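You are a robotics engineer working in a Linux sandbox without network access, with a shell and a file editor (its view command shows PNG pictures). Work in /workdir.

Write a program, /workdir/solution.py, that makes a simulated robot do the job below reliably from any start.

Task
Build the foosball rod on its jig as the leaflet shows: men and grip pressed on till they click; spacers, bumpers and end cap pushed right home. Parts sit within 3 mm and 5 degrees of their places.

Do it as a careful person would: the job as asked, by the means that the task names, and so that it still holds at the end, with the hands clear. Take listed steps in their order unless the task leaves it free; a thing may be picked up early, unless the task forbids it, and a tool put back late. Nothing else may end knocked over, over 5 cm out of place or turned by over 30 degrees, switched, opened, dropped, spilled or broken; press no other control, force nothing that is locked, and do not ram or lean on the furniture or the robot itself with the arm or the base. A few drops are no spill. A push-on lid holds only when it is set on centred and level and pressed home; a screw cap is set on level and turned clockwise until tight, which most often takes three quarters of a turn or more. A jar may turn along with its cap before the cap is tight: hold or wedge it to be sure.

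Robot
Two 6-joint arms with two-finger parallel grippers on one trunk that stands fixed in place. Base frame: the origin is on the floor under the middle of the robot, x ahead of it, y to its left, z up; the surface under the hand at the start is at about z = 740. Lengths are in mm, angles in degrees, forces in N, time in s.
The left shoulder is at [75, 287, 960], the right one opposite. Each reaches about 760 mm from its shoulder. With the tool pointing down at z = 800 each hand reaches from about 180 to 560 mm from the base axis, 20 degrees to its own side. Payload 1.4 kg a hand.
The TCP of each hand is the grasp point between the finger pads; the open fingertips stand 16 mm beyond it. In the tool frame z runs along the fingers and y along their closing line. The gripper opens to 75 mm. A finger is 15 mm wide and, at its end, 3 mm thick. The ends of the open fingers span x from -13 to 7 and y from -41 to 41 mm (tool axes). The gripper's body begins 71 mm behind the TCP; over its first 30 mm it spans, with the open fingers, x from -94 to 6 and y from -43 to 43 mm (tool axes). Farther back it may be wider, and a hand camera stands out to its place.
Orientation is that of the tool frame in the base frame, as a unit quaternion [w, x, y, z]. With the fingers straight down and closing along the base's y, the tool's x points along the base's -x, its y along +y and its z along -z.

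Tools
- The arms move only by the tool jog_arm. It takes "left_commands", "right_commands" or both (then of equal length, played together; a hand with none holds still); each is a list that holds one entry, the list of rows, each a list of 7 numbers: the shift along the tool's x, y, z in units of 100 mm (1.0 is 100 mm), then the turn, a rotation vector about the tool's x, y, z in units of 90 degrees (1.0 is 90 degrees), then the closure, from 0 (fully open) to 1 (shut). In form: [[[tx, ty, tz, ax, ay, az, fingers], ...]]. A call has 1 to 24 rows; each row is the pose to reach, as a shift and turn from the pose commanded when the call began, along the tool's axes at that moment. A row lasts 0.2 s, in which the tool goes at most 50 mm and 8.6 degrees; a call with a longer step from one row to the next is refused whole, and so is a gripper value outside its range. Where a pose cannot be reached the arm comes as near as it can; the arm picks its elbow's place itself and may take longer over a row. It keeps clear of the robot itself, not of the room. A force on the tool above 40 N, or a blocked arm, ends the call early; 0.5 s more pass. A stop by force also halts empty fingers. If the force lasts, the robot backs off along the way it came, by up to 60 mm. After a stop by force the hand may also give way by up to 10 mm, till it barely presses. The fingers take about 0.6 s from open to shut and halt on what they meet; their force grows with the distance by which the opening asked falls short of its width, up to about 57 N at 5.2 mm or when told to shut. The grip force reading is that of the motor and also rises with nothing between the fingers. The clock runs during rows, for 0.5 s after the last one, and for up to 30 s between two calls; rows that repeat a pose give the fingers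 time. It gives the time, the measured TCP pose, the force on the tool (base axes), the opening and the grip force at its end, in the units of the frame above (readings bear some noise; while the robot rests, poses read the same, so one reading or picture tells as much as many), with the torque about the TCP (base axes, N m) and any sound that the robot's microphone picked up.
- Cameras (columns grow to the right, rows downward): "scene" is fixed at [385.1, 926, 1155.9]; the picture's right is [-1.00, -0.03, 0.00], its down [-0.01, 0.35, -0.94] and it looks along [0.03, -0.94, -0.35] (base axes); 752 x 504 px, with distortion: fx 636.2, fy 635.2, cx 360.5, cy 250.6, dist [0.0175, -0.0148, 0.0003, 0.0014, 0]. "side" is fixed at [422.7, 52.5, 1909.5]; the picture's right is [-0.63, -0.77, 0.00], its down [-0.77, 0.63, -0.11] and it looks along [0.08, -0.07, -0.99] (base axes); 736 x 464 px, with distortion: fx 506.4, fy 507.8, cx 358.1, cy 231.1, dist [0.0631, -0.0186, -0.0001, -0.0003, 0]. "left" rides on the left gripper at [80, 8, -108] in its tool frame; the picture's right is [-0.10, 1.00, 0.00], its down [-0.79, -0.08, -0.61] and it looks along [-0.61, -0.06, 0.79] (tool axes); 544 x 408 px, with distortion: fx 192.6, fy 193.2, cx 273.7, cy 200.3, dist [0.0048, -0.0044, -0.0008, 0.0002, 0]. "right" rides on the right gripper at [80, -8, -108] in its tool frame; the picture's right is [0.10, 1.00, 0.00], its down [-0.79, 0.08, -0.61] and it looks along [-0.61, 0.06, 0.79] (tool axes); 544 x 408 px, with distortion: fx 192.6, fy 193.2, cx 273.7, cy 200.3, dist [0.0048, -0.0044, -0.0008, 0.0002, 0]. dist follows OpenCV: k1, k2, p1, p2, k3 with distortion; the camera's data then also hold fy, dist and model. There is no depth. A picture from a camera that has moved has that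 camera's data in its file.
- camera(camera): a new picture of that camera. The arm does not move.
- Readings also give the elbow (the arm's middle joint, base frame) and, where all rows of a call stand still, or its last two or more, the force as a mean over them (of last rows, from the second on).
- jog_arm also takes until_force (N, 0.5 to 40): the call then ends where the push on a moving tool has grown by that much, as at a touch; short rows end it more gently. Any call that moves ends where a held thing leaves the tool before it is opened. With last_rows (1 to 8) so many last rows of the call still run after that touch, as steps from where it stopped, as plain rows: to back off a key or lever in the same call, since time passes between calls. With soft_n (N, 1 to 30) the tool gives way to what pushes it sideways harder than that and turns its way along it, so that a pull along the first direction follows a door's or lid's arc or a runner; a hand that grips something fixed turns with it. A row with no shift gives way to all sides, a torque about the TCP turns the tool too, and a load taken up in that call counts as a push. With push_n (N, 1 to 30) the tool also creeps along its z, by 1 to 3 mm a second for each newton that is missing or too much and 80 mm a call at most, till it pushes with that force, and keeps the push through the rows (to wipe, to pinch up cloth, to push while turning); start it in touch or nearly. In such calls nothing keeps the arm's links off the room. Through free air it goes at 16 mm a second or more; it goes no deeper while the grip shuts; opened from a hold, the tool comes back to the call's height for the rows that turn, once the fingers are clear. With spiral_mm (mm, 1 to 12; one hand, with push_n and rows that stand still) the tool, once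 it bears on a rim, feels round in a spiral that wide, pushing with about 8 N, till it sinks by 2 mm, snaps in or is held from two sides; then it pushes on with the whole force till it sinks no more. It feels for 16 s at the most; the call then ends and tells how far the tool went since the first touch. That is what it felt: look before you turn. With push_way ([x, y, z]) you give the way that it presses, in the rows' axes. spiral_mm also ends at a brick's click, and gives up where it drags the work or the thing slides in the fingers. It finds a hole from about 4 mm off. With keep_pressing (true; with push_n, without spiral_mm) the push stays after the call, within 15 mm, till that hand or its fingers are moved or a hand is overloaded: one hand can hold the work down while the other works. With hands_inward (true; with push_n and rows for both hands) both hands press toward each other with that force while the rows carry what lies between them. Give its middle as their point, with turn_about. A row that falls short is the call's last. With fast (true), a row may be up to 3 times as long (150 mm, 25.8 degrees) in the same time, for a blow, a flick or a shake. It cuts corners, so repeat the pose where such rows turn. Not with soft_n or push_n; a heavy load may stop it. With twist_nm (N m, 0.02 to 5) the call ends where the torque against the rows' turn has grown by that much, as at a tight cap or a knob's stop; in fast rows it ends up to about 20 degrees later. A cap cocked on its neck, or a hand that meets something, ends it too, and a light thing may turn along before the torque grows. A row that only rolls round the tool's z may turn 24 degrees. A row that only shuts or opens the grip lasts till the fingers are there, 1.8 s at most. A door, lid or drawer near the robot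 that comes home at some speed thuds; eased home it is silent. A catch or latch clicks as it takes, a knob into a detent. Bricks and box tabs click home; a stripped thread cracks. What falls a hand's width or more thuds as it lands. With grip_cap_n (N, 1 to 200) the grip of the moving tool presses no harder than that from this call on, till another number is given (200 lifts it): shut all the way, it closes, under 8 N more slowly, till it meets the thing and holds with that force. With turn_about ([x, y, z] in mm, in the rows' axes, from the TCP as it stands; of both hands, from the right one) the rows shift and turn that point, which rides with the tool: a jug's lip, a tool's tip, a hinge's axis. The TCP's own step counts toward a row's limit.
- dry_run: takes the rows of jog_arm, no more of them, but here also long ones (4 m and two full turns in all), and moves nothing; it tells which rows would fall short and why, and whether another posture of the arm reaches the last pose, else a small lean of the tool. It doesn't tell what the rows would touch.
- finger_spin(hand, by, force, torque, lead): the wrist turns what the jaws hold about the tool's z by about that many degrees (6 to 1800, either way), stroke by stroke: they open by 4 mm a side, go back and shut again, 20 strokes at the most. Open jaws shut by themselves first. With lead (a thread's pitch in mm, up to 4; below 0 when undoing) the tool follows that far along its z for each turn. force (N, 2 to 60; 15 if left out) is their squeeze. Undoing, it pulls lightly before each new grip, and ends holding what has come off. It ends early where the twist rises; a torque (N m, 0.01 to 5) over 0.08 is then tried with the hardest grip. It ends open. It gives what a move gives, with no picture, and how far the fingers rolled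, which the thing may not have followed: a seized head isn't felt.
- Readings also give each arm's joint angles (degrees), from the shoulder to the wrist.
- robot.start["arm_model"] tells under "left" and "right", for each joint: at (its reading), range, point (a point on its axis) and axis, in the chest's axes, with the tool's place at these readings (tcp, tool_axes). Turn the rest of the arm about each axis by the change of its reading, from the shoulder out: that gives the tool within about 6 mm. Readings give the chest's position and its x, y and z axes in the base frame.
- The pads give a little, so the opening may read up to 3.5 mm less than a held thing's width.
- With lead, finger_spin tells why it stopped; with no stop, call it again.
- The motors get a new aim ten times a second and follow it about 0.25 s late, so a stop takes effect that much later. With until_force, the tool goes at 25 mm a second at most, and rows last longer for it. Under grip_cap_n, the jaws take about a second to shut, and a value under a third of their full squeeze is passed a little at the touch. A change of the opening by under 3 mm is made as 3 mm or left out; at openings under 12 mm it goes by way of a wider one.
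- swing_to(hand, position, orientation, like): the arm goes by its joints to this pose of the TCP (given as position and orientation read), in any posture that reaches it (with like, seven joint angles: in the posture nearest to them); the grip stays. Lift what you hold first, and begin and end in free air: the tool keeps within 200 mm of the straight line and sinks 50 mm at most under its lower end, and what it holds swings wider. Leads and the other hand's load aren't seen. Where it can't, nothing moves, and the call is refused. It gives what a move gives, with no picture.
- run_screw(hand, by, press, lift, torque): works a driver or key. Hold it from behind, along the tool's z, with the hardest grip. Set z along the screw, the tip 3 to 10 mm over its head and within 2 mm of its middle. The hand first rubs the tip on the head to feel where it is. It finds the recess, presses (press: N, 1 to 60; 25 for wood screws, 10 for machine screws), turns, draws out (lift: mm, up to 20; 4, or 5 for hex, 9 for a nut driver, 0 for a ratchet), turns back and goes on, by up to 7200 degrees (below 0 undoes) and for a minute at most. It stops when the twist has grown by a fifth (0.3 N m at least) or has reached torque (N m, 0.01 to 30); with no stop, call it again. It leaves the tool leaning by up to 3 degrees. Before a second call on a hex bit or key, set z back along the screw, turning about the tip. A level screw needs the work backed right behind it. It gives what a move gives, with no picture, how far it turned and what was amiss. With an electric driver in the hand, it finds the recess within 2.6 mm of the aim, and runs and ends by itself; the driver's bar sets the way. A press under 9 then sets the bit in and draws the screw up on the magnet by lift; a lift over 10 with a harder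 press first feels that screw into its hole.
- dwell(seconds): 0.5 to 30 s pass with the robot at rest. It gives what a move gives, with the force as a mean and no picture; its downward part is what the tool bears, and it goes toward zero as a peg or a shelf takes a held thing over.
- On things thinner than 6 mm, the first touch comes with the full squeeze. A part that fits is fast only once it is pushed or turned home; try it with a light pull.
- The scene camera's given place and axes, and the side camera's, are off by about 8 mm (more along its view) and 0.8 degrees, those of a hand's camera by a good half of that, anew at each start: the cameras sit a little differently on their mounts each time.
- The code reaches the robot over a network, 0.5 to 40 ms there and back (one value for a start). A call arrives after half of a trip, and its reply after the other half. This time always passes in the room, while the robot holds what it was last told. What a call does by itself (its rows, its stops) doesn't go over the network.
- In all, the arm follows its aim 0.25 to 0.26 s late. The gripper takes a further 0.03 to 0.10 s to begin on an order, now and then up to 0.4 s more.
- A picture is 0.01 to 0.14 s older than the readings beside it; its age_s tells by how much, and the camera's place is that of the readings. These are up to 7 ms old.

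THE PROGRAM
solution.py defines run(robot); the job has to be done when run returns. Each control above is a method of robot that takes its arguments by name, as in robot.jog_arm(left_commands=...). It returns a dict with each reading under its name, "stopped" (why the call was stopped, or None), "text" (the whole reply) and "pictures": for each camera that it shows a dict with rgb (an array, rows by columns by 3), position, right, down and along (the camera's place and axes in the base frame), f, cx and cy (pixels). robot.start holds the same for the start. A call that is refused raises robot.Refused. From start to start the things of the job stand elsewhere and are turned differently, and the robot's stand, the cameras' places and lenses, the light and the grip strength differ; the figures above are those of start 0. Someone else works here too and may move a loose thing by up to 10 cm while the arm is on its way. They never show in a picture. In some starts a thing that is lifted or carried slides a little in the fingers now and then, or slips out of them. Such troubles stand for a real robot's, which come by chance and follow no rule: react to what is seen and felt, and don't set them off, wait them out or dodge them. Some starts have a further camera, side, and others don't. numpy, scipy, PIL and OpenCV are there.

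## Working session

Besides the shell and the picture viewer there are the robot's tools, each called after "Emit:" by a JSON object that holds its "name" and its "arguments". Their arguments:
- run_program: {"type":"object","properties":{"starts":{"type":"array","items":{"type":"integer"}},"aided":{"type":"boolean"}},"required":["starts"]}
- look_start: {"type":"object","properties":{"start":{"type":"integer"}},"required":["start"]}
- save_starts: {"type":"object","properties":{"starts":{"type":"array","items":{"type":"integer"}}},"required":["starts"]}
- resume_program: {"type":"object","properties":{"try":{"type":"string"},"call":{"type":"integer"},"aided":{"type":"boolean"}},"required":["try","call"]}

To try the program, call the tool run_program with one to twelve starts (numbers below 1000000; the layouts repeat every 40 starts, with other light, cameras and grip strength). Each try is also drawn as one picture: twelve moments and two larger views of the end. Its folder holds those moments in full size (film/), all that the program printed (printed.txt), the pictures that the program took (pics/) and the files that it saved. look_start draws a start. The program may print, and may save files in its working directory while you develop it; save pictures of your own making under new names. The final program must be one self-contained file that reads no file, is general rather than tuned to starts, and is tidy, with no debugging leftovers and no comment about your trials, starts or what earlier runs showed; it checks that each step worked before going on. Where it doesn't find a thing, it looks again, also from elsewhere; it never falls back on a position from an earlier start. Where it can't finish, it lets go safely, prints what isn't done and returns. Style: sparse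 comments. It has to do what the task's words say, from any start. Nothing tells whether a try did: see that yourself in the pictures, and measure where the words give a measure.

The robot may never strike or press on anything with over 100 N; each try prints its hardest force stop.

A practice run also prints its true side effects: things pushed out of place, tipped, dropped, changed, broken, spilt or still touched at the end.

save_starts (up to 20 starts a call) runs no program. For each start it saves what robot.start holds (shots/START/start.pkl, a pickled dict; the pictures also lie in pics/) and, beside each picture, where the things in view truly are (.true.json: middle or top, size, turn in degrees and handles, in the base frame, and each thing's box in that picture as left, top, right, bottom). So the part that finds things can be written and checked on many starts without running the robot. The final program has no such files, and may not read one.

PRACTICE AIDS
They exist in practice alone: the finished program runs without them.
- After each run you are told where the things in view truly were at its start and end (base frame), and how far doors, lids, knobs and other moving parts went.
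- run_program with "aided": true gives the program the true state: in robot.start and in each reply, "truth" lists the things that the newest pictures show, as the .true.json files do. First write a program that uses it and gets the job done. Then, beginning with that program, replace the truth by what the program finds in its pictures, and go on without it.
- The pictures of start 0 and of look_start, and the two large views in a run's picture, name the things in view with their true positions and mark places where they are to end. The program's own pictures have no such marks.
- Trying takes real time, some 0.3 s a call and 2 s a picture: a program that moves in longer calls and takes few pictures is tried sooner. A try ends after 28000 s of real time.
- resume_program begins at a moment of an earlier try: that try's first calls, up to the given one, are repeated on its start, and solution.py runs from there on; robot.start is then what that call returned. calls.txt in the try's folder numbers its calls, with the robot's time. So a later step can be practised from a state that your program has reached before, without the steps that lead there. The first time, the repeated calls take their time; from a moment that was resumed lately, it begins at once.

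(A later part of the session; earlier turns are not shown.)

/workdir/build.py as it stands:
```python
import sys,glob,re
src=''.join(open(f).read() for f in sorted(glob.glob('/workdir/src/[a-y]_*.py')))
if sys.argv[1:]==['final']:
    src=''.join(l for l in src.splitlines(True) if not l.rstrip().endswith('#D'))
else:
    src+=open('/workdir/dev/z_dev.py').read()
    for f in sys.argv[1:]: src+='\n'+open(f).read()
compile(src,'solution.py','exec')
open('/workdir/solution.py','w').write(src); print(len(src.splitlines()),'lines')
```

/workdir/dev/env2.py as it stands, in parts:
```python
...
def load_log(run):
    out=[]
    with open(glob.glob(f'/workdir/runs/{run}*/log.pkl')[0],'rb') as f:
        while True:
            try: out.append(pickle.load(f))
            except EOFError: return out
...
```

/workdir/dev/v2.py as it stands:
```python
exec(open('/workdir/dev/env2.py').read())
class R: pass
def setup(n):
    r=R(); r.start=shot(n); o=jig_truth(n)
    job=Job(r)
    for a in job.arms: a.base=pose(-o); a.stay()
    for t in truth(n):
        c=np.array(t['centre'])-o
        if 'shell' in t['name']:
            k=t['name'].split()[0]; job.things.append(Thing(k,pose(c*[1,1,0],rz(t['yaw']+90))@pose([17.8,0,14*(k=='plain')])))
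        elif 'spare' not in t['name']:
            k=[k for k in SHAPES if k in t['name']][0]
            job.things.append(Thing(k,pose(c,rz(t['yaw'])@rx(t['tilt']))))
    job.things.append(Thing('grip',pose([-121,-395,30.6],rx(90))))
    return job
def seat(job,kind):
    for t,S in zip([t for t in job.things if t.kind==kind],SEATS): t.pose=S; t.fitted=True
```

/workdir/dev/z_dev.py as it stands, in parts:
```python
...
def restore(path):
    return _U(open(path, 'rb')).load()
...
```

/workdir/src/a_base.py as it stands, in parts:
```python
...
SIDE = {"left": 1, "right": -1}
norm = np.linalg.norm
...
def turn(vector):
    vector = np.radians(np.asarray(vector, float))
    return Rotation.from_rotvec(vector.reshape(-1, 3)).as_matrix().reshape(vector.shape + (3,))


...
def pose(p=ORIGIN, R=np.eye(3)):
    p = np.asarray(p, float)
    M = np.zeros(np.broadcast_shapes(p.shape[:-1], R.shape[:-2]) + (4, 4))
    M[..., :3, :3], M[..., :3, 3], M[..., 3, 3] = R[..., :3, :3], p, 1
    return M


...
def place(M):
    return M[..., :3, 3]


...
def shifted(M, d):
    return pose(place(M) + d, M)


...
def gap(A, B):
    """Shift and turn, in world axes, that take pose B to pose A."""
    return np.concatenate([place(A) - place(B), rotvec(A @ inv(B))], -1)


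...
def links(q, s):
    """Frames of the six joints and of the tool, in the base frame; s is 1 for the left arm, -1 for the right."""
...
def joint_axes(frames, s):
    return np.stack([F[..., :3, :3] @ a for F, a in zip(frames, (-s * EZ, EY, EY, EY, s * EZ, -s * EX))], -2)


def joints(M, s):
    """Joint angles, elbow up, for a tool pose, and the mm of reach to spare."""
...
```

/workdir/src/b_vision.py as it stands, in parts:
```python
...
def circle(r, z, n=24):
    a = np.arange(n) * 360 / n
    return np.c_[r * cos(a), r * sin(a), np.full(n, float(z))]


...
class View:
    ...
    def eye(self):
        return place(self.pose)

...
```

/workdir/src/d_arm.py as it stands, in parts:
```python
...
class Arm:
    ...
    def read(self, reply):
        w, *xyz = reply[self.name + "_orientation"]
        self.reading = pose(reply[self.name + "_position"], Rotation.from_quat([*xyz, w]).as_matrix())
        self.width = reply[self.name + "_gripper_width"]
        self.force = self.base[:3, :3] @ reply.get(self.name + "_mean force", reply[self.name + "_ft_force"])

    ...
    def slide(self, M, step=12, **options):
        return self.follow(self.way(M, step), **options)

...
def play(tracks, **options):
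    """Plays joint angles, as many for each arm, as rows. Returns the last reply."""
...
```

Emit:
{"name": "resume_program", "arguments": {"try": "010_start24", "call": 370}}

```text
start 24: the program ran to its end; ended at 475 s after 27 calls; force stops 0; side effects: rod spacer a is still touched; picture: runs/011_start24/film.png
truly, at the start (base frame, mm): plain man shell middle [349.0, 551.0, 747.0], turned 161.0 degrees; plain man shell middle [386.0, 286.0, 747.0], turned -107.0 degrees; plain man shell middle [390.0, 174.0, 747.0], turned -94.0 degrees; plain man shell middle [393.0, 120.0, 747.0], turned -90.0 degrees; plain man shell middle [395.0, 65.0, 747.0], turned -97.0 degrees; spare foosball rod middle [629.0, 20.0, 770.0], turned 0.0 degrees; spacer ring middle [360.0, 385.0, 769.0], turned 180.0 degrees; rod bumper middle [360.0, 448.0, 769.0], turned 142.0 degrees; rod end cap middle [424.0, 415.0, 768.0], turned 90.0 degrees; spacer ring middle [360.0, -345.0, 769.0], turned 0.0 degrees; rod bumper middle [360.0, -400.0, 769.0], turned 24.0 degrees; striped man shell middle [391.0, 3.0, 747.0], turned -86.0 degrees; striped man shell middle [380.0, -55.0, 747.0], turned -90.0 degrees; striped man shell middle [382.0, -174.0, 747.0], turned 82.0 degrees; striped man shell middle [382.0, -262.0, 747.0], turned 96.0 degrees; striped man shell middle [555.0, -379.0, 747.0], turned 43.0 degrees
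truly, at the end (base frame, mm): plain man shell middle [527.0, -100.0, 781.0], turned -90.0 degrees; plain man shell middle [527.0, 260.0, 781.0], turned -90.0 degrees; plain man shell middle [527.0, 139.0, 781.0], turned -90.0 degrees; plain man shell middle [527.0, 20.0, 781.0], turned -90.0 degrees; plain man shell middle [527.0, -221.0, 781.0], turned -90.0 degrees; spare foosball rod middle [545.0, 19.0, 788.0], turned 180.0 degrees; spacer ring middle [543.0, 490.0, 781.0], turned -169.0 degrees; rod bumper middle [360.0, 448.0, 769.0], turned 142.0 degrees; rod end cap middle [424.0, 415.0, 768.0], turned 90.0 degrees; spacer ring middle [360.0, -345.0, 769.0], turned 0.0 degrees; rod bumper middle [360.0, -400.0, 769.0], turned 24.0 degrees; striped man shell middle [527.0, 259.0, 795.0], turned -89.0 degrees; striped man shell middle [527.0, -220.0, 795.0], turned -90.0 degrees; striped man shell middle [527.0, 139.0, 795.0], turned -89.0 degrees; striped man shell middle [527.0, -101.0, 795.0], turned -90.0 degrees; striped man shell middle [555.0, -379.0, 747.0], turned 43.0 degrees
    travel [ 1.  -1.5  1.2  0.2 -0.1 -0.1]
    [pic 373]    look left 0.53 732 [-0.5  0.7 -0.2  0.1  0.1  0.1] sd [0.27 0.3  0.41]
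    refind 0.55 86 [-0.4  0.2  0.1 -0.5  0.1 -0.1]
    [pic 375]    look left 0.51 524 [ 0.1  0.2  0.4  0.   0.1 -0. ] sd [0.16 0.22 0.33]
    refind 0.57 109 [ 0.3  0.2  0.3 -0.4 -0.  -1.4]
    settle 1 [[1.0, -0.0, -0.2, 0.2, -0.1, 0.3]]
    settle 0 [[-0.4, -0.3, -1.0, 0.1, 0.0, 0.3]]
    gripped 25.8 49.9 [ 0.6 -0.1 -0.1 -0.  -0.3 -0.3]
    [pic 380]    in hand 0.57 104 [ 0.7 -0.5  0.2 -0.1  1.2  0.5]
    look left 0.49 594 [-0.2 -0.2  0.3  0.   0.1 -0.1] sd [0.17 0.23 0.34]
spacer lean 20.0 0.5392080413224652
    travel [ 3.8  1.3  5.   0.2 -0.2 -0.2]
    [pic 382]    in hand 0.48 104 [ 0.3 -0.1 -0.9  0.1 -0.3  0.1]
    look left 0.42 136 [-0.8  0.8 -0.3  0.   0.1 -0.1] sd [0.21 0.27 0.44]
    settle 3 [[-0.5, 0.5, 0.0, -0.2, 0.1, -0.1]]
    [pic 387]    in hand 0.48 103 [ 0.2  0.1 -0.7  0.  -0.8 -0. ]
    look left 0.42 214 [ 0.7 -0.6  0.8 -0.  -0.1  0.1] sd [0.2  0.27 0.37]
    before [-1.22  0.03 -0.46] [ 0.   -1.   -0.02]
    settle 4 [[0.4, 0.9, 0.2, -0.3, -0.2, 0.2]]
    [pic 392]    in hand 0.43 106 [ 0.5 -0.1 -0.1  0.2  1.3  0.2]
    look left 0.41 217 [-0.4  0.3 -0.3  0.1 -0.1  0. ] sd [0.18 0.27 0.36]
    before [-0.18 -1.55 -0.11] [-0.02 -1.    0.02]
== checkpoint 392 t=469.6 cpu=2
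    in 0 [-3.2 -0.7 -7.3 -0.5  0.7 -0.3] [ 1.2   0.21 -0.1 ]
    in -4 [-2.1  2.9 -4.8  0.   0.5  0.1] [ 0.39  1.31 -1.1 ]
    in -8 [-1.4  6.6 -5.2  0.9  0.5  0.6] [0.39 1.6  0.  ]
    in -14 [-1.3 10.9 -5.2  1.7  0.5  1. ] [ 1.18  2.81 -0.3 ]
    [pic 397]    in hand 0.35 107 [ 0.4  0.  -0.5 -0.1 -1.9  0.7]
    look left 0.40 225 [ 0.2 -1.6  0.6 -0.  -0.   0. ] sd [0.2  0.29 0.35]
    seen [ -2.25 467.93  41.23]
blocked
== end 397 t=475.2 cpu=2
```

```bash
cd /workdir; cat > dev/w1.py <<'E'
exec(open('/workdir/dev/v2.py').read())
def track(log,h):
    def rd(r):
        w,*xyz=r[h+'_orientation']; return pose(r[h+'_position'],Rotation.from_quat([*xyz,w]).as_matrix())
    s=SIDE[h]; aim=rd(log[0][2]); out=[]; q0=joints(aim,s)[0]
    for n,(name,kw,r) in enumerate(log):
        if name=='camera' and kw['camera']==h:
            continue
        if name!='jog_arm' or h+'_commands' not in kw: continue
        rows=np.array(kw[h+'_commands'][0]); P=aim@pose(rows[:,:3]*100,turn(rows[:,3:6]*90)); c0=joints(aim,s)[0]; aim=P[-1]
        q=joints(rd(r),s)[0]
        if r['stopped']: aim=rd(r)
        out.append(dict(n=n,c0=c0,c=joints(P,s)[0],q0=q0,q=q,f=r[h+'_ft_force'],w=r[h+'_gripper_width'],t=r['time'],rep=np.array(r[h+'_joint angles'])[[0,1,3,4,5,6]])); q0=q
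    return out
if __name__=='__main__':
  im=np.full((4*260,6*260,3),255,np.uint8); row=0
  for log in (load_log('009_start24')+load_log('010_start24')[1:],load_log('009_start3')):
    for h in SIDE:
        T=[t for t in track(log,h) if norm(t['f'])<3]
        for j in range(6):
            ox,oy=j*260+130,row*260+130
            cv2.line(im,(ox-125,oy),(ox+125,oy),(200,200,200)); cv2.line(im,(ox,oy-125),(ox,oy+125),(200,200,200))
            for k in (-1,1): cv2.line(im,(ox-125,oy+80*k),(ox+125,oy+80*k),(230,230,230))
            for t in T:
                d=t['q'][j]-t['q0'][j]; e=t['c'][-1,j]-t['q'][j]
                cv2.circle(im,(int(ox+np.clip(np.arcsinh(d*4)*35,-125,125)),int(oy-np.clip(e*80,-125,125))),2,(200,0,0) if len(t['c'])<3 else (0,0,220),-1)
        row+=1
  cv2.imwrite('/workdir/v/a.png',im)
E
python3 dev/w1.py
```

```text
(no output)
```

View /workdir/v/a.png

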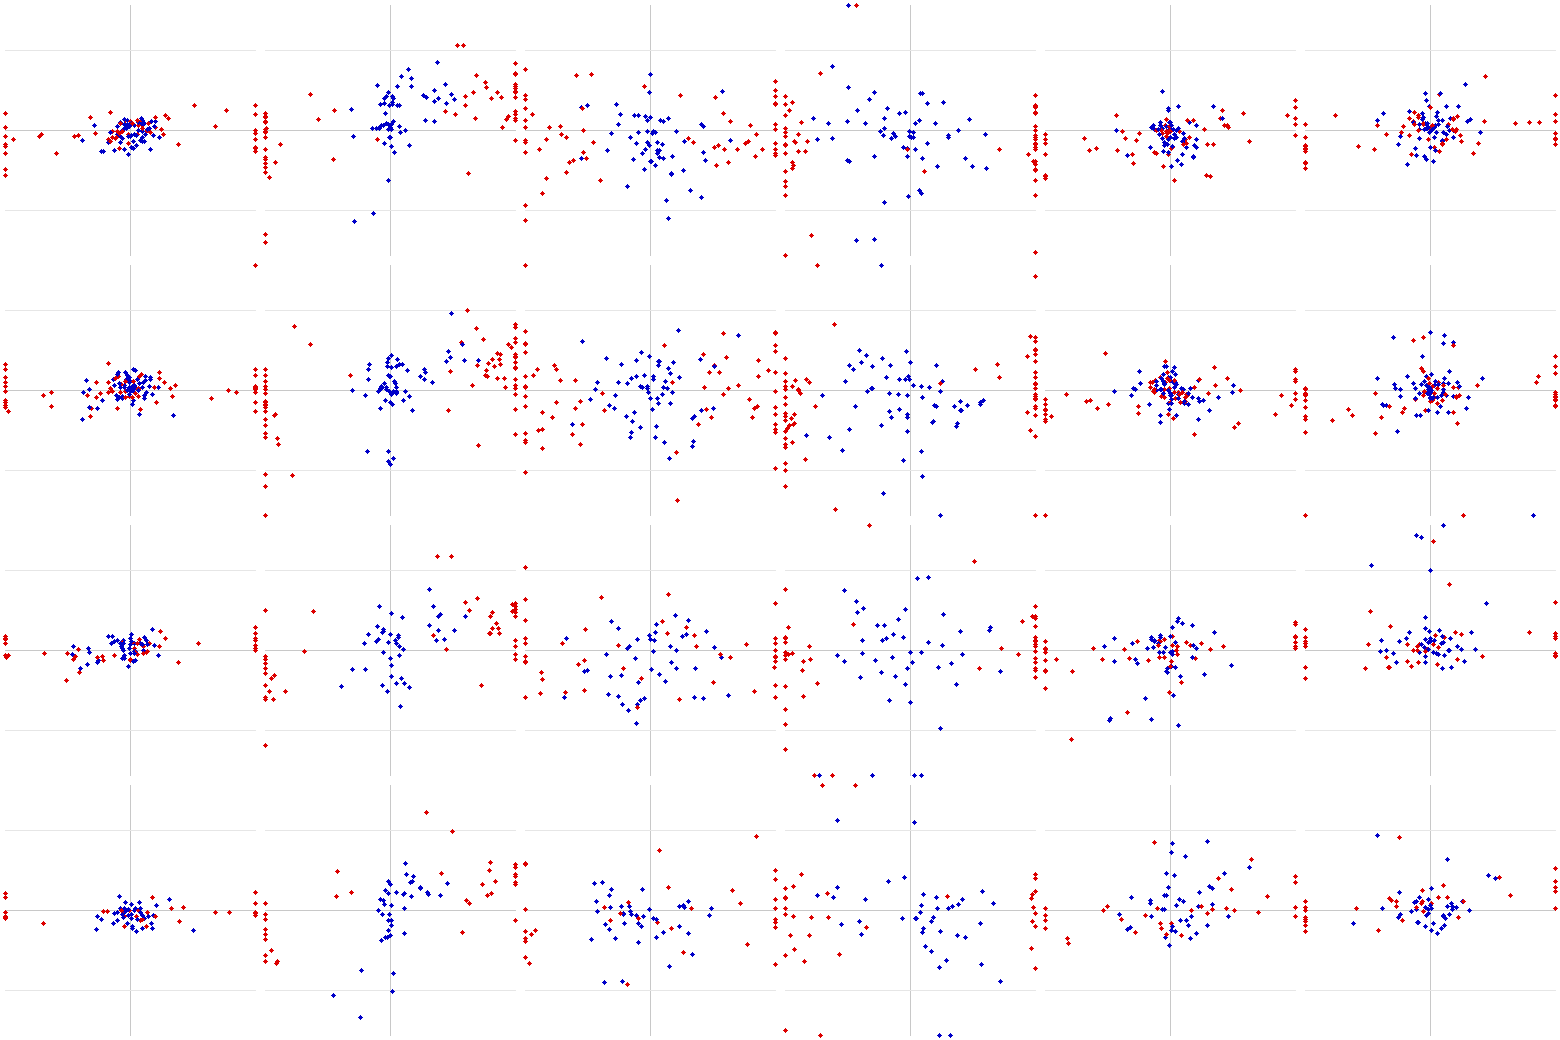

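```bash
cd /workdir; cat > dev/w2.py <<'E'
exec(open('/workdir/dev/w1.py').read().split("if __name__")[0])
for log in (load_log('009_start24')+load_log('010_start24')[1:],load_log('009_start3')):
    for h in SIDE:
        T=[t for t in track(log,h) if norm(t['f'])<3]
        d=np.array([t['q']-t['rep'] for t in T]); print(h,'ik-rep',d.mean(0),d.std(0))
        e=np.array([t['c'][-1]-t['rep'] for t in T]); print('   cmd-rep',e.mean(0),e.std(0)); e=np.array([t['c'][-1]-t['q'] for t in T]); print('   cmd-ik ',e.mean(0),e.std(0))
log=load_log('009_start24')
for n in range(70,92):
    r=log[n][2]
    if log[n][0]=='jog_arm': print(n,r['left_position'],r['left_orientation'],r['left_joint angles'],r['right_position'],r['right_orientation'],r['right_joint angles'])
E
python3 dev/w2.py
```

```text
left ik-rep [-0.   -0.    0.    0.   -0.01  0.  ] [0.03 0.06 0.1  0.1  0.05 0.05]
   cmd-rep [-0.04  0.15 -0.1  -0.12 -0.09  0.01] [0.15 0.42 0.34 0.49 0.21 0.21]
   cmd-ik  [-0.04  0.15 -0.1  -0.12 -0.08  0.  ] [0.15 0.42 0.37 0.5  0.21 0.21]
right ik-rep [-0.   -0.01  0.01 -0.01  0.    0.  ] [0.04 0.05 0.08 0.09 0.06 0.06]
   cmd-rep [ 0.05  0.04 -0.02 -0.13 -0.09 -0.22] [0.52 0.44 0.45 0.54 0.61 1.85]
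   cmd-ik  [ 0.05  0.05 -0.03 -0.12 -0.09 -0.22] [0.52 0.44 0.44 0.54 0.62 1.86]
left ik-rep [-0.01  0.   -0.    0.02  0.    0.  ] [0.04 0.06 0.1  0.11 0.06 0.06]
   cmd-rep [ 0.01  0.09 -0.11 -0.09 -0.07  0.15] [0.12 0.4  0.37 0.71 0.3  0.36]
   cmd-ik  [ 0.01  0.08 -0.11 -0.11 -0.08  0.14] [0.12 0.41 0.38 0.73 0.3  0.37]
right ik-rep [ 0.    0.01 -0.01  0.   -0.    0.01] [0.03 0.04 0.08 0.1  0.06 0.05]
   cmd-rep [-0.05  0.05 -0.11 -0.1   0.05  0.07] [0.11 0.45 0.34 0.65 0.29 0.23]
   cmd-ik  [-0.05  0.04 -0.09 -0.11  0.05  0.06] [0.11 0.45 0.35 0.66 0.3  0.23]
70 [287.7, 377.9, 949.5] [-0.001, 0.022, 1.0, 0.004] [-15.4, 2.6, 0.0, 108.9, 68.5, 90.4, -17.9] [540.8, -221.8, 796.8] [0.221, -0.04, 0.974, -0.026] [11.0, 43.8, 0.0, 87.9, 23.4, 96.5, 4.8]
71 [287.7, 377.9, 949.5] [-0.001, 0.022, 1.0, 0.004] [-15.4, 2.6, 0.0, 108.9, 68.5, 90.4, -17.9] [540.1, -220.7, 795.3] [0.218, -0.043, 0.975, -0.022] [11.0, 44.1, 0.0, 87.6, 23.8, 96.1, 4.7]
72 [287.7, 377.9, 949.5] [-0.001, 0.022, 1.0, 0.004] [-15.4, 2.6, 0.0, 108.9, 68.5, 90.4, -17.9] [539.8, -219.5, 795.2] [0.218, -0.044, 0.975, -0.022] [11.2, 44.1, 0.0, 87.6, 23.7, 96.1, 4.8]
73 [287.7, 377.9, 949.4] [-0.001, 0.022, 1.0, 0.004] [-15.4, 2.6, 0.0, 108.9, 68.5, 90.4, -17.9] [540.2, -219.5, 795.2] [0.219, -0.043, 0.975, -0.022] [11.2, 44.1, 0.0, 87.6, 23.6, 96.1, 4.8]
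75 [287.7, 377.9, 949.4] [-0.001, 0.022, 1.0, 0.004] [-15.4, 2.6, 0.0, 108.9, 68.5, 90.4, -17.9] [539.7, -219.1, 787.1] [0.22, -0.042, 0.974, -0.024] [11.3, 44.8, 0.0, 88.5, 21.9, 96.4, 4.9]
77 [287.6, 378.0, 949.4] [-0.001, 0.022, 1.0, 0.004] [-15.4, 2.6, 0.0, 108.9, 68.5, 90.4, -17.9] [540.8, -219.3, 787.3] [0.222, -0.042, 0.974, -0.025] [11.3, 44.8, 0.0, 88.5, 21.7, 96.6, 4.9]
78 [287.7, 377.9, 949.4] [-0.001, 0.022, 1.0, 0.004] [-15.4, 2.6, 0.0, 108.9, 68.5, 90.4, -17.9] [541.0, -219.3, 787.5] [0.223, -0.043, 0.974, -0.025] [11.3, 44.8, 0.0, 88.5, 21.6, 96.6, 4.9]
79 [287.6, 377.9, 949.4] [-0.001, 0.022, 1.0, 0.004] [-15.4, 2.6, 0.0, 108.9, 68.5, 90.4, -17.9] [533.2, -221.4, 833.8] [0.221, -0.042, 0.974, -0.025] [11.3, 38.8, 0.0, 87.5, 28.9, 96.6, 4.8]
81 [385.8, 117.0, 817.6] [0.3, 0.019, 0.954, -0.005] [34.1, 17.1, 0.0, 128.8, 3.5, 107.6, 27.1] [533.0, -221.2, 833.9] [0.221, -0.043, 0.974, -0.025] [11.3, 38.7, 0.0, 87.5, 28.9, 96.6, 4.8]
83 [398.6, 117.3, 778.1] [0.295, 0.025, 0.955, -0.007] [32.6, 25.7, 0.0, 128.2, -4.6, 106.2, 25.1] [533.1, -221.2, 833.9] [0.221, -0.043, 0.974, -0.025] [11.3, 38.7, 0.0, 87.5, 28.9, 96.6, 4.9]
85 [404.3, 117.6, 776.2] [0.305, 0.017, 0.952, -0.008] [32.3, 26.6, 0.0, 128.2, -6.5, 106.7, 25.4] [533.1, -221.1, 833.9] [0.221, -0.043, 0.974, -0.025] [11.3, 38.7, 0.0, 87.5, 28.9, 96.6, 4.9]
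86 [403.2, 117.1, 776.0] [0.304, 0.019, 0.952, -0.006] [32.5, 26.6, 0.0, 128.2, -6.3, 106.9, 25.4] [533.1, -221.1, 833.9] [0.221, -0.043, 0.974, -0.025] [11.3, 38.7, 0.0, 87.5, 28.9, 96.6, 4.9]
87 [403.4, 116.8, 757.2] [0.303, 0.02, 0.953, -0.006] [32.6, 30.2, 0.0, 128.6, -10.3, 106.9, 25.4] [533.1, -221.1, 834.0] [0.221, -0.043, 0.974, -0.025] [11.3, 38.7, 0.0, 87.5, 28.9, 96.6, 4.9]
88 [402.9, 117.1, 757.3] [0.302, 0.02, 0.953, -0.004] [32.6, 30.2, 0.0, 128.4, -9.8, 107.0, 25.4] [533.1, -221.1, 834.0] [0.221, -0.043, 0.974, -0.025] [11.3, 38.7, 0.0, 87.5, 28.9, 96.6, 4.9]
89 [401.3, 119.1, 785.1] [0.297, 0.02, 0.955, -0.005] [32.3, 24.7, 0.0, 127.7, -3.2, 106.6, 25.3] [533.1, -221.1, 834.0] [0.221, -0.043, 0.974, -0.025] [11.3, 38.7, 0.0, 87.5, 28.9, 96.6, 4.9]
91 [401.4, 118.7, 785.5] [0.298, 0.02, 0.954, -0.005] [32.4, 24.6, 0.0, 127.7, -3.2, 106.6, 25.3] [291.9, -402.1, 943.4] [-0.033, -0.044, 0.998, -0.014] [-18.1, 7.9, 0.0, 105.3, 69.8, 92.8, -23.1]
```

```bash
cd /workdir; cat > dev/x3.py <<'E'
def experiment(robot):
    job=restore('/workdir/runs/011_start24/cp392.pkl'); robot.n=392
    arm=job.arms[0]; arm.trim*=0
    arm.slide(shifted(arm.goal,[0,30,30]))
    q0=joints(arm.aim,1)[0]
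    def go(qs):
        r=play({arm:qs}); return (arm.q-q0).round(2)
    for k in range(3): print('same',go([q0]))
    for j in range(5):
        print('joint',j)
        for d in np.r_[0.2:1.3:0.2,1.0:-1.3:-0.2,-1.0:0.1:0.25]:
            print(f'{d:5.2f}',go([q0+np.eye(6)[j]*d]))
E
python3 build.py dev/x3.py
```

```text
1397 lines
```

Emit:
{"name": "resume_program", "arguments": {"try": "011_start24", "call": 392}}

```text
start 24: the program ran to its end; ended at 561 s after 119 calls; force stops 0; side effects: rod spacer a is still touched; picture: runs/012_start24/film.png
truly, at the start (base frame, mm): plain man shell middle [349.0, 551.0, 747.0], turned 161.0 degrees; plain man shell middle [386.0, 286.0, 747.0], turned -107.0 degrees; plain man shell middle [390.0, 174.0, 747.0], turned -94.0 degrees; plain man shell middle [393.0, 120.0, 747.0], turned -90.0 degrees; plain man shell middle [395.0, 65.0, 747.0], turned -97.0 degrees; spare foosball rod middle [629.0, 20.0, 770.0], turned 0.0 degrees; spacer ring middle [360.0, 385.0, 769.0], turned 180.0 degrees; rod bumper middle [360.0, 448.0, 769.0], turned 142.0 degrees; rod end cap middle [424.0, 415.0, 768.0], turned 90.0 degrees; spacer ring middle [360.0, -345.0, 769.0], turned 0.0 degrees; rod bumper middle [360.0, -400.0, 769.0], turned 24.0 degrees; striped man shell middle [391.0, 3.0, 747.0], turned -86.0 degrees; striped man shell middle [380.0, -55.0, 747.0], turned -90.0 degrees; striped man shell middle [382.0, -174.0, 747.0], turned 82.0 degrees; striped man shell middle [382.0, -262.0, 747.0], turned 96.0 degrees; striped man shell middle [555.0, -379.0, 747.0], turned 43.0 degrees
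truly, at the end (base frame, mm): plain man shell middle [527.0, -100.0, 781.0], turned -90.0 degrees; plain man shell middle [527.0, 260.0, 781.0], turned -90.0 degrees; plain man shell middle [527.0, 140.0, 781.0], turned -90.0 degrees; plain man shell middle [527.0, 20.0, 781.0], turned -90.0 degrees; plain man shell middle [527.0, -220.0, 781.0], turned -90.0 degrees; spare foosball rod middle [545.0, 20.0, 788.0], turned 180.0 degrees; spacer ring middle [542.0, 523.0, 811.0], turned -177.0 degrees; rod bumper middle [360.0, 448.0, 769.0], turned 142.0 degrees; rod end cap middle [424.0, 415.0, 768.0], turned 90.0 degrees; spacer ring middle [360.0, -345.0, 769.0], turned 0.0 degrees; rod bumper middle [360.0, -400.0, 769.0], turned 24.0 degrees; striped man shell middle [527.0, 260.0, 795.0], turned -89.0 degrees; striped man shell middle [527.0, -220.0, 795.0], turned -90.0 degrees; striped man shell middle [527.0, 140.0, 795.0], turned -89.0 degrees; striped man shell middle [527.0, -100.0, 795.0], turned -90.0 degrees; striped man shell middle [555.0, -379.0, 747.0], turned 43.0 degrees
 [ 0.03 -0.49  1.53 -0.98  0.16  0.27]
-0.60 [-0.01 -0.42  1.04 -0.7   0.04  0.17]
-0.80 [-0.01 -0.66  1.55 -1.41  0.14  0.2 ]
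-1.00 [-0.07 -0.47  0.91 -0.98  0.01  0.17]
-1.20 [ 0.04 -0.68  0.5  -0.7   0.21  0.19]
-1.00 [-0.03 -0.66  1.03 -1.13  0.19  0.28]
-0.75 [-0.14 -0.59  1.66 -1.37  0.08  0.22]
-0.50 [ 0.01 -0.67  1.79 -1.28  0.18  0.18]
-0.25 [-0.   -0.74  2.22 -1.3   0.26  0.37]
 0.00 [ 0.09 -0.74  2.36 -1.45  0.13  0.16]
joint 3
 0.20 [-0.06 -0.66  2.32 -1.13  0.17  0.3 ]
 0.40 [-0.06 -0.66  2.32 -1.13  0.17  0.3 ]
 0.60 [-0.11 -0.69  2.06 -0.46  0.09  0.22]
 0.80 [-0.06 -0.69  2.32 -0.6   0.19  0.24]
 1.00 [-0.02 -0.65  2.4  -0.59  0.29  0.26]
 1.20 [-0.08 -0.58  2.71 -0.51  0.19  0.25]
 1.00 [-0.06 -0.61  2.7  -0.47  0.2   0.28]
 0.80 [-0.06 -0.66  2.27 -0.61  0.06  0.18]
 0.60 [-0.03 -0.54  1.6  -0.18  0.1   0.22]
 0.40 [-0.04 -0.55  1.46 -0.28  0.15  0.31]
 0.20 [ 0.02 -0.04  0.58 -0.02  0.17  0.21]
 0.00 [-0.03 -0.01  0.51  0.02  0.18  0.33]
-0.20 [-0.16 -0.3   1.97 -1.51 -0.01  0.26]
-0.40 [-0.14 -0.31  2.05 -1.57 -0.    0.28]
-0.60 [-0.04 -0.19  1.72 -1.36  0.12  0.27]
-0.80 [-0.04 -0.19  1.72 -1.36  0.12  0.27]
-1.00 [ 0.03 -0.34  1.78 -2.06  0.13 -0.07]
-1.20 [-0.01 -0.17  0.93 -1.5   0.14 -0.02]
-1.00 [ 0.1  -0.31  1.4  -1.72  0.15 -0.01]
-0.75 [ 0.01 -0.35  1.96 -1.9   0.07  0.05]
-0.50 [-0.01 -0.45  2.18 -1.76  0.13 -0.01]
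-0.25 [-0.02 -0.36  1.97 -1.42  0.09  0.05]
 0.00 [-0.07 -0.37  2.02 -1.23  0.03 -0.01]
joint 4
 0.20 [-0.06 -0.35  1.97 -1.2   0.03 -0.01]
 0.40 [ 0.02 -0.41  1.92 -1.11  0.52  0.  ]
 0.60 [-0.03 -0.41  1.93 -1.12  0.51 -0.04]
 0.80 [-0.05 -0.41  1.9  -1.09  0.5  -0.06]
 1.00 [-0.05 -0.4   1.62 -0.95  0.9  -0.03]
 1.20 [-0.08 -0.4   1.59 -0.92  0.89 -0.05]
 1.00 [-0.08 -0.4   1.59 -0.92  0.89 -0.05]
 0.80 [-0.04 -0.3   1.44 -0.77  0.74 -0.17]
 0.60 [-0.06 -0.3   1.46 -0.79  0.74 -0.18]
 0.40 [-0.11 -0.33  1.53 -0.81  0.37 -0.1 ]
 0.20 [-0.06 -0.37  1.52 -0.76  0.39 -0.05]
 0.00 [-0.13 -0.31  1.46 -0.66  0.25 -0.03]
-0.20 [ 0.01 -0.31  1.41 -0.63  0.27  0.03]
-0.40 [-0.05 -0.32  1.44 -0.65 -0.23 -0.04]
-0.60 [-0.17 -0.57  2.39 -1.51 -0.57 -0.1 ]
-0.80 [-0.04 -0.54  2.48 -1.52 -0.56 -0.06]
-1.00 [-0.   -0.54  2.48 -1.53 -0.55 -0.02]
-1.20 [-0.03 -0.47  2.28 -1.37 -0.91  0.08]
-1.00 [ 0.05 -0.36  1.46 -0.66 -0.91  0.  ]
-0.75 [-0.11 -0.24  1.01 -0.43 -0.9   0.02]
-0.50 [ 0.01 -0.36  1.5  -1.07 -0.49 -0.06]
-0.25 [ 0.05 -0.35  1.66 -1.11 -0.37  0.03]
 0.00 [-0.09 -0.25  1.84 -1.33 -0.01  0.32]
== end 511 t=560.5 cpu=1
```

```bash
cd /workdir; cat runs/012*/printed.txt | tr -s ' '
```

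```text
same [ 0.13 -0.92 2.35 -1.39 0.47 -0.17]
same [ 0.13 -0.92 2.35 -1.39 0.47 -0.17]
same [ 0.13 -0.92 2.35 -1.39 0.47 -0.17]
joint 0
 0.20 [ 0.22 -0.93 2.37 -1.32 0.36 -0.07]
 0.40 [ 0.32 -0.88 2.28 -1.3 0.39 0.02]
 0.60 [ 0.45 -0.91 2.3 -1.32 0.43 0.15]
 0.80 [ 0.56 -0.82 2.22 -1.3 -0.07 -0.07]
 1.00 [ 0.81 -0.81 2.22 -1.36 0.01 0.17]
 1.20 [ 1.04 -0.78 2.31 -1.61 0.03 -0.01]
 1.00 [ 1.08 -0.52 1.54 -0.71 0.23 0.13]
 0.80 [ 0.93 -0.6 1.68 -1.01 0.13 0.1 ]
 0.60 [ 0.72 -0.45 1.59 -0.8 0.04 -0.03]
 0.40 [ 0.55 -0.52 2.18 -1.45 0.04 0.05]
 0.20 [ 0.24 -0.47 1.77 -1.01 0.1 -0.03]
 0.00 [ 0.05 -0.56 1.78 -1.05 0.12 0.12]
-0.20 [-0.18 -0.54 1.93 -1.06 0.02 -0.11]
-0.40 [-0.31 -0.62 2.09 -1.24 0.19 0.23]
-0.60 [-0.48 -0.58 1.97 -1.02 0.12 0.07]
-0.80 [-0.7 -0.59 2.04 -1.08 0.1 0.18]
-1.00 [-0.89 -0.52 1.84 -0.9 0.18 0.13]
-1.20 [-1.09 -0.62 1.87 -0.91 0.14 -0.05]
-1.00 [-1.03 -0.63 1.86 -0.9 0.16 0. ]
-0.75 [-0.81 -0.51 1.8 -0.88 0.2 0.21]
-0.50 [-0.59 -0.45 1.72 -0.86 0.19 -0.06]
-0.25 [-0.28 -0.66 2.12 -1.24 0.2 0.27]
 0.00 [-0.14 -0.57 1.86 -0.94 0.16 -0.01]
joint 1
 0.20 [-0.13 -0.62 2.46 -1.49 0.17 -0. ]
 0.40 [-0.13 -0.53 2.53 -1.56 0.15 0.07]
 0.60 [-0.37 -0.32 2.5 -1.5 -0.04 0.09]
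 0.80 [-0.08 -0.16 2.32 -1.25 0.06 0.01]
 1.00 [-0.12 -0.08 2.43 -1.45 0.07 0.13]
 1.20 [-0.07 0.38 2.03 -1.14 0.12 0.06]
 1.00 [-0.13 0.42 2.05 -1.2 0.13 0.17]
 0.80 [-0.09 0.32 1.88 -1.09 0.03 0.15]
 0.60 [-0.12 0.26 2.32 -1.67 0.05 -0.03]
 0.40 [-0.11 0.21 2.37 -1.33 -0. 0.04]
 0.20 [-0.08 0.04 1.62 -0.8 -0.03 0.19]
 0.00 [-0.19 -0.08 1.8 -1.03 0.1 0.08]
-0.20 [-0.04 -0.08 1.39 -0.64 0.12 0.06]
-0.40 [-0.01 -0.09 1.29 -0.41 0.11 0.09]
-0.60 [ 0.04 -0.85 1.96 -1.01 0.25 0.09]
-0.80 [ 0.06 -1.09 2.14 -1.09 0.17 0.14]
-1.00 [ 0.1 -1.26 2. -1.03 0.21 0.12]
-1.20 [ 0. -1.17 1.67 -0.67 0.18 0.17]
-1.00 [-0.02 -1.13 1.67 -0.82 0.2 0.16]
-0.75 [-0.01 -1.18 2.14 -1.12 0.18 0.16]
-0.50 [ 0.12 -1.36 2.21 -1. 0.32 0.19]
-0.25 [ 0.05 -1.15 2.25 -1.26 0.19 0.13]
 0.00 [-0.01 -0.77 1.8 -1.08 0.04 0.09]
joint 2
 0.20 [ 0.14 -0.7 2.33 -1.22 0.22 0.25]
 0.40 [-0.02 -0.65 2.38 -1.19 0.16 0.17]
 0.60 [ 0.1 -0.7 2.78 -1.55 0.19 0.21]
 0.80 [ 0.1 -0.68 2.7 -1. 0.22 0.24]
 1.00 [ 0.08 -0.7 3.32 -1.5 0.19 0.22]
 1.20 [ 0.04 -0.73 3.47 -1.61 0.17 0.17]
 1.00 [ 0.02 -0.66 3.34 -1.45 0.15 0.23]
 0.80 [ 0.03 -0.75 2.74 -1.1 0.22 0.26]
 0.60 [ 0.02 -0.6 2.2 -0.7 0.22 0.26]
 0.40 [ 0.02 -0.66 2.69 -1.52 0.06 0.23]
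 0.20 [-0.01 -0.71 2.73 -1.37 0.15 0.25]
 0.00 [ 0.01 -0.59 2.36 -1.12 0.16 0.27]
-0.20 [-0. -0.47 1.56 -0.7 0.08 0.22]
-0.40 [ 0.03 -0.49 1.53 -0.98 0.16 0.27]
-0.60 [-0.01 -0.42 1.04 -0.7 0.04 0.17]
-0.80 [-0.01 -0.66 1.55 -1.41 0.14 0.2 ]
-1.00 [-0.07 -0.47 0.91 -0.98 0.01 0.17]
-1.20 [ 0.04 -0.68 0.5 -0.7 0.21 0.19]
-1.00 [-0.03 -0.66 1.03 -1.13 0.19 0.28]
-0.75 [-0.14 -0.59 1.66 -1.37 0.08 0.22]
-0.50 [ 0.01 -0.67 1.79 -1.28 0.18 0.18]
-0.25 [-0. -0.74 2.22 -1.3 0.26 0.37]
 0.00 [ 0.09 -0.74 2.36 -1.45 0.13 0.16]
joint 3
 0.20 [-0.06 -0.66 2.32 -1.13 0.17 0.3 ]
 0.40 [-0.06 -0.66 2.32 -1.13 0.17 0.3 ]
 0.60 [-0.11 -0.69 2.06 -0.46 0.09 0.22]
 0.80 [-0.06 -0.69 2.32 -0.6 0.19 0.24]
 1.00 [-0.02 -0.65 2.4 -0.59 0.29 0.26]
 1.20 [-0.08 -0.58 2.71 -0.51 0.19 0.25]
 1.00 [-0.06 -0.61 2.7 -0.47 0.2 0.28]
 0.80 [-0.06 -0.66 2.27 -0.61 0.06 0.18]
 0.60 [-0.03 -0.54 1.6 -0.18 0.1 0.22]
 0.40 [-0.04 -0.55 1.46 -0.28 0.15 0.31]
 0.20 [ 0.02 -0.04 0.58 -0.02 0.17 0.21]
 0.00 [-0.03 -0.01 0.51 0.02 0.18 0.33]
-0.20 [-0.16 -0.3 1.97 -1.51 -0.01 0.26]
-0.40 [-0.14 -0.31 2.05 -1.57 -0. 0.28]
-0.60 [-0.04 -0.19 1.72 -1.36 0.12 0.27]
-0.80 [-0.04 -0.19 1.72 -1.36 0.12 0.27]
-1.00 [ 0.03 -0.34 1.78 -2.06 0.13 -0.07]
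-1.20 [-0.01 -0.17 0.93 -1.5 0.14 -0.02]
-1.00 [ 0.1 -0.31 1.4 -1.72 0.15 -0.01]
-0.75 [ 0.01 -0.35 1.96 -1.9 0.07 0.05]
-0.50 [-0.01 -0.45 2.18 -1.76 0.13 -0.01]
-0.25 [-0.02 -0.36 1.97 -1.42 0.09 0.05]
 0.00 [-0.07 -0.37 2.02 -1.23 0.03 -0.01]
joint 4
 0.20 [-0.06 -0.35 1.97 -1.2 0.03 -0.01]
 0.40 [ 0.02 -0.41 1.92 -1.11 0.52 0. ]
 0.60 [-0.03 -0.41 1.93 -1.12 0.51 -0.04]
 0.80 [-0.05 -0.41 1.9 -1.09 0.5 -0.06]
 1.00 [-0.05 -0.4 1.62 -0.95 0.9 -0.03]
 1.20 [-0.08 -0.4 1.59 -0.92 0.89 -0.05]
 1.00 [-0.08 -0.4 1.59 -0.92 0.89 -0.05]
 0.80 [-0.04 -0.3 1.44 -0.77 0.74 -0.17]
 0.60 [-0.06 -0.3 1.46 -0.79 0.74 -0.18]
 0.40 [-0.11 -0.33 1.53 -0.81 0.37 -0.1 ]
 0.20 [-0.06 -0.37 1.52 -0.76 0.39 -0.05]
 0.00 [-0.13 -0.31 1.46 -0.66 0.25 -0.03]
-0.20 [ 0.01 -0.31 1.41 -0.63 0.27 0.03]
-0.40 [-0.05 -0.32 1.44 -0.65 -0.23 -0.04]
-0.60 [-0.17 -0.57 2.39 -1.51 -0.57 -0.1 ]
-0.80 [-0.04 -0.54 2.48 -1.52 -0.56 -0.06]
-1.00 [-0. -0.54 2.48 -1.53 -0.55 -0.02]
-1.20 [-0.03 -0.47 2.28 -1.37 -0.91 0.08]
-1.00 [ 0.05 -0.36 1.46 -0.66 -0.91 0. ]
-0.75 [-0.11 -0.24 1.01 -0.43 -0.9 0.02]
-0.50 [ 0.01 -0.36 1.5 -1.07 -0.49 -0.06]
-0.25 [ 0.05 -0.35 1.66 -1.11 -0.37 0.03]
 0.00 [-0.09 -0.25 1.84 -1.33 -0.01 0.32]
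== end 511 t=560.5 cpu=1
```

```bash
cd /workdir; cat > dev/w3.py <<'E'
exec(open('/workdir/dev/w1.py').read().split("if __name__")[0])
log=load_log('012_start24'); T=track(log,'left')
E0=None
for t in T[1:52]:
    g=gap(links(t['q'],1)[-1],links(t['c'][-1],1)[-1]); print(t['n'],t['t'],g.round(1),(t['c'][-1]-t['q']).round(2),log[t['n']][2]['left_ft_force'],log[t['n']][2]['left_torque'])
F=links(T[5]['q'],1); print(T[5]['q']); print(np.radians(np.cross(joint_axes(F,1),place(F[-1])-np.array([place(f) for f in F[:6]]))))
E
python3 dev/w3.py | tr -s ' '
```

```text
2 471.9 [-1.1 -0.9 -0.5 0.5 0.1 -0.2] [-0.14 0.47 -0.92 0.57 -0.39 0.2 ] [-1.0, -0.3, -0.1] [0.03, 0.01, 0.06]
3 472.7 [-1.1 -0.9 -0.5 0.5 0.1 -0.2] [-0.14 0.47 -0.92 0.57 -0.39 0.2 ] [-0.1, -0.8, 0.7] [0.02, 0.0, -0.02]
4 473.4 [-1.1 -0.9 -0.5 0.5 0.1 -0.2] [-0.14 0.47 -0.92 0.57 -0.39 0.2 ] [-0.6, 0.0, 0.1] [0.02, 0.01, 0.03]
5 474.2 [-1.6 -0.4 -0.4 0.3 0.1 -0. ] [-0.03 0.48 -0.93 0.51 -0.28 0.1 ] [0.7, 0.3, -1.0] [0.05, 0.0, 0.06]
6 474.9 [-1.8 0.7 -0.4 0.3 0.1 0.2] [ 0.07 0.44 -0.85 0.49 -0.31 0.01] [-0.2, -0.9, 0.3] [-0.01, 0.04, 0.01]
7 475.6 [-2. 1.3 -0.3 0.3 0.1 0.4] [ 0.14 0.46 -0.87 0.51 -0.35 -0.12] [-1.0, -0.9, -0.1] [0.02, 0.03, 0.0]
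8 476.4 [-1.8 0.9 -0.1 -0. -0.1 0.1] [ 0.23 0.38 -0.79 0.49 0.15 0.11] [-1.0, 0.2, 0.5] [-0.02, 0.0, -0.01]
9 477.1 [-1.4 0.8 -0.2 -0. -0.1 0.3] [ 0.18 0.37 -0.8 0.55 0.07 -0.13] [0.4, 0.0, -0.6] [-0.01, -0.01, 0.03]
10 477.9 [-1. 0.9 -0.8 0.1 -0.2 0.1] [ 0.15 0.34 -0.88 0.79 0.05 0.05] [0.0, -0.3, 1.0] [-0.01, 0.02, 0.0]
11 478.6 [-0.5 -0.8 -0.1 0. 0.2 0. ] [-0.09 0.08 -0.12 -0.1 -0.15 -0.09] [-1.7, -1.7, -0.2] [0.02, -0.01, 0.0]
12 479.3 [ 0.4 -1.1 0.2 0.1 -0.1 -0.1] [-0.13 0.15 -0.25 0.2 -0.05 -0.06] [0.5, 0.1, 0.0] [-0.02, 0.01, 0.01]
13 480.1 [-0.2 -1.7 -0.7 -0.1 0.1 -0.2] [-0.13 0.01 -0.16 -0.01 0.04 0.07] [-0.6, -0.5, 0.1] [0.0, 0.0, 0.0]
14 480.8 [-0.3 -2. -2.6 -0.1 0. -0.2] [-0.16 0.07 -0.75 0.64 0.04 -0.01] [-2.0, -1.7, -0.2] [0.02, -0.04, -0.02]
15 481.6 [-0.6 -0.8 -1.4 -0. 0.1 -0.1] [-0.05 0.02 -0.34 0.2 -0.02 0.06] [-0.7, -1.1, 0.0] [0.0, -0.02, 0.05]
16 482.3 [-0.2 -0.8 -0.6 -0. 0. 0. ] [-0.07 0.11 -0.35 0.23 -0.04 -0.09] [1.4, -0.2, 0.0] [0.0, 0.0, 0.0]
17 483.0 [-1. -1.2 -1.5 -0.1 0.1 -0.2] [-0.04 0.09 -0.5 0.25 0.06 0.14] [-0.4, 0.0, 0.2] [-0.03, -0.01, 0.01]
18 483.8 [-0.6 -1.2 -1.5 -0. 0.1 0.1] [-0.1 0.17 -0.66 0.43 -0.11 -0.21] [-0.5, -0.4, 0.0] [-0.02, 0.02, 0.0]
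19 484.5 [-0.8 -1.9 -1.4 -0.1 0.2 -0.1] [-0.14 0.13 -0.54 0.21 -0.04 -0.04] [0.8, -0.2, 0.0] [0.07, 0.01, -0.01]
20 485.3 [-0.9 -1.9 -1.6 -0.2 0.2 0. ] [-0.12 0.14 -0.61 0.27 -0.02 -0.15] [0.3, -0.5, 0.9] [-0.02, -0.01, 0.01]
21 486.0 [-0.8 -1.6 -1.4 -0.1 0.3 0. ] [-0.12 0.07 -0.41 0.09 -0.09 -0.1 ] [-0.3, 0.5, 0.0] [-0.01, 0.01, -0.03]
22 486.7 [-0.8 -1.7 -0.7 -0. 0.2 -0.2] [-0.13 0.17 -0.44 0.1 -0.06 0.08] [-0.4, 0.1, 0.2] [-0.02, 0.03, 0.02]
23 487.5 [-1.3 -0.4 -0.6 -0. 0.2 0. ] [ 0.02 0.17 -0.42 0.09 -0.08 0.02] [0.3, 0.2, 0.9] [-0.01, 0.04, 0.03]
24 488.2 [-1.4 -0.2 -1.3 -0.1 0.3 0.3] [ 0.04 0.06 -0.36 0.07 -0.12 -0.19] [0.6, 1.1, 0.9] [-0.01, 0.01, -0.03]
25 489.0 [-1.6 0.2 -1.5 -0. 0.3 0. ] [ 0.08 0. -0.29 0.04 -0.11 0.09] [-1.1, 0.3, 0.3] [0.0, -0.02, 0.0]
26 489.7 [-1.1 -0.3 -1.3 -0. 0.1 0.3] [ 0.01 0.21 -0.68 0.43 -0.12 -0.24] [1.9, 1.1, 0.4] [0.01, 0.0, 0.0]
27 490.4 [-1.8 0.5 -1.1 -0. 0.2 0.1] [ 0.13 0.12 -0.43 0.13 -0.08 0.04] [0.4, -0.7, 0.3] [0.0, -0.02, 0.0]
28 491.2 [-2. 0.3 -1.4 0.1 0. 0.1] [ 0.12 0.38 -1.03 0.67 -0.09 0.03] [1.8, 2.0, -0.9] [0.01, -0.01, 0.01]
29 491.9 [-1.8 0.3 -0.8 0.1 -0.1 0.2] [ 0.12 0.48 -1.11 0.75 -0.07 -0.04] [0.2, -0.1, -0.3] [0.0, 0.01, -0.04]
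30 492.9 [-2.6 1.8 -0.5 -0.1 -0.1 0.4] [ 0.36 0.48 -1.07 0.69 0.12 -0.06] [-2.1, -2.7, 0.4] [0.03, 0.03, -0.04]
31 493.6 [-1.5 -0.3 0.5 0. -0.1 0. ] [ 0.07 0.52 -0.89 0.44 0.02 0.02] [-2.5, -1.9, 0.2] [-0.02, -0.01, -0.02]
32 494.3 [-1.2 0.3 1.1 0.1 -0.2 0.2] [ 0.11 0.64 -1. 0.64 0.01 -0.1 ] [2.3, 1.7, -0.3] [0.02, 0.01, -0.04]
33 495.1 [-1. 0.1 0.6 0.1 -0.1 0.1] [ 0.06 0.38 -0.6 0.32 -0.04 -0.03] [-0.7, 0.3, -1.0] [-0.01, -0.04, -0.02]
34 495.9 [-1.5 0.3 -1.6 -0.1 0.1 0.3] [ 0.11 0.14 -0.62 0.39 -0.05 -0.14] [-1.8, -2.1, 0.6] [0.01, 0.0, 0.02]
35 496.7 [-1.1 -0.1 -1.6 -0.2 0.1 0.2] [ 0.08 0.04 -0.46 0.27 0.05 -0.12] [-1.2, 0.0, -0.9] [0.01, -0.03, 0.0]
36 497.5 [-1.7 -0. -4.7 -0.1 0.1 0. ] [ 0.11 -0.11 -0.89 0.86 0.03 0.06] [-1.0, -0.7, -0.2] [0.0, -0.02, -0.03]
37 498.2 [-3.2 -1.3 -6.5 -0.4 0.5 0.1] [ 0.1 -0.26 -0.94 0.52 0.08 -0.01] [0.6, -0.5, -0.4] [0.0, 0.02, 0.03]
38 499.2 [-1.5 -0.6 -3.3 -0.4 0.4 0.2] [ 0.07 -0.29 -0.19 -0.01 0.11 -0.16] [2.3, 2.3, 0.3] [0.01, 0.02, 0.0]
39 499.9 [-2.3 0.5 -4.9 -0.3 0.4 0.2] [ 0.18 -0.37 -0.37 0.22 -0.02 -0.05] [-1.6, -1.5, -0.9] [0.02, 0.01, 0.06]
40 500.7 [-1.7 -0.7 -5. -0.4 0.6 0.1] [ 0.03 -0.57 0.04 -0.17 -0.04 -0.03] [1.0, 1.8, -0.1] [-0.02, -0.01, -0.01]
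41 501.4 [-2.2 -1.4 -6.3 -0.5 0.9 0.1] [-0. -0.76 0.15 -0.4 -0.02 -0.06] [0.4, -0.5, 0.0] [0.01, 0.02, 0.02]
42 502.1 [-1.9 -1.3 -4.4 -0.2 0.5 0.1] [-0.05 -0.2 -0.52 0.2 -0.17 -0.06] [0.8, 0.3, 0.0] [-0.01, -0.02, 0.02]
43 502.9 [-2.1 -1.9 -4.8 -0.3 0.5 0.1] [-0.07 -0.16 -0.7 0.28 -0.09 -0.11] [-1.1, -1.0, 0.3] [-0.01, -0.01, 0.02]
44 503.9 [-1.7 -2. -4.6 -0.2 0.5 0. ] [-0.11 -0.2 -0.57 0.22 -0.13 -0.09] [2.9, 1.5, -0.2] [0.01, 0.01, 0.01]
45 504.7 [-2.4 -1.4 -5.7 -0.4 0.8 0.2] [-0.01 -0.48 -0.23 -0.14 -0.1 -0.14] [0.1, 0.2, 0.1] [0.02, -0.03, 0.0]
46 505.4 [-1.7 -0.7 -4.2 -0.3 0.5 0.2] [ 0.01 -0.33 -0.24 0.01 -0.12 -0.13] [-0.1, 0.1, 0.6] [0.01, 0.01, 0.01]
47 506.2 [-2. -1.1 -3.6 -0.2 0.4 0.2] [ 0. -0.02 -0.7 0.31 -0.09 -0.13] [0.4, 1.1, 0.2] [-0.02, 0.01, 0.0]
48 506.9 [-1.5 -1.7 -0.5 0. 0.3 0.1] [-0.13 0.41 -0.78 0.19 -0.24 -0.16] [1.0, 1.2, -1.1] [-0.04, -0.01, -0.03]
49 507.6 [-0.9 -0.9 0.1 0.1 -0. 0.1] [-0.06 0.45 -0.82 0.45 -0.11 -0.1 ] [1.1, 0.9, -0.2] [-0.02, 0.02, -0.02]
50 508.5 [ 0.1 -0.1 1.3 0.1 -0.2 0. ] [ 0. 0.32 -0.37 0.27 0.05 -0.06] [1.2, 1.9, -0.2] [0.0, 0.03, 0.01]
51 509.2 [-0.6 -1.7 -1.1 0. 0.1 0.1] [-0.15 0.25 -0.7 0.41 -0.14 -0.22] [-2.1, -0.7, 0.2] [-0.01, -0.02, -0.02]
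52 510.0 [-0.7 -0.2 -0.7 0. 0. 0.2] [ 0.01 0.21 -0.56 0.38 -0.07 -0.14] [3.0, 1.1, -0.3] [-0.01, 0.02, 0.01]
[-32.45 54.41 64.54 43.64 79.56 56.19]
[[ 3.93 -8.33 0. ]
 [-2.06 -1.31 -8.79]
 [-4.33 -2.75 -5.05]
 [-3.35 -2.13 -0.8 ]
 [-1.18 2.5 -1.1 ]
 [ 0.72 -0.04 0.26]]
```

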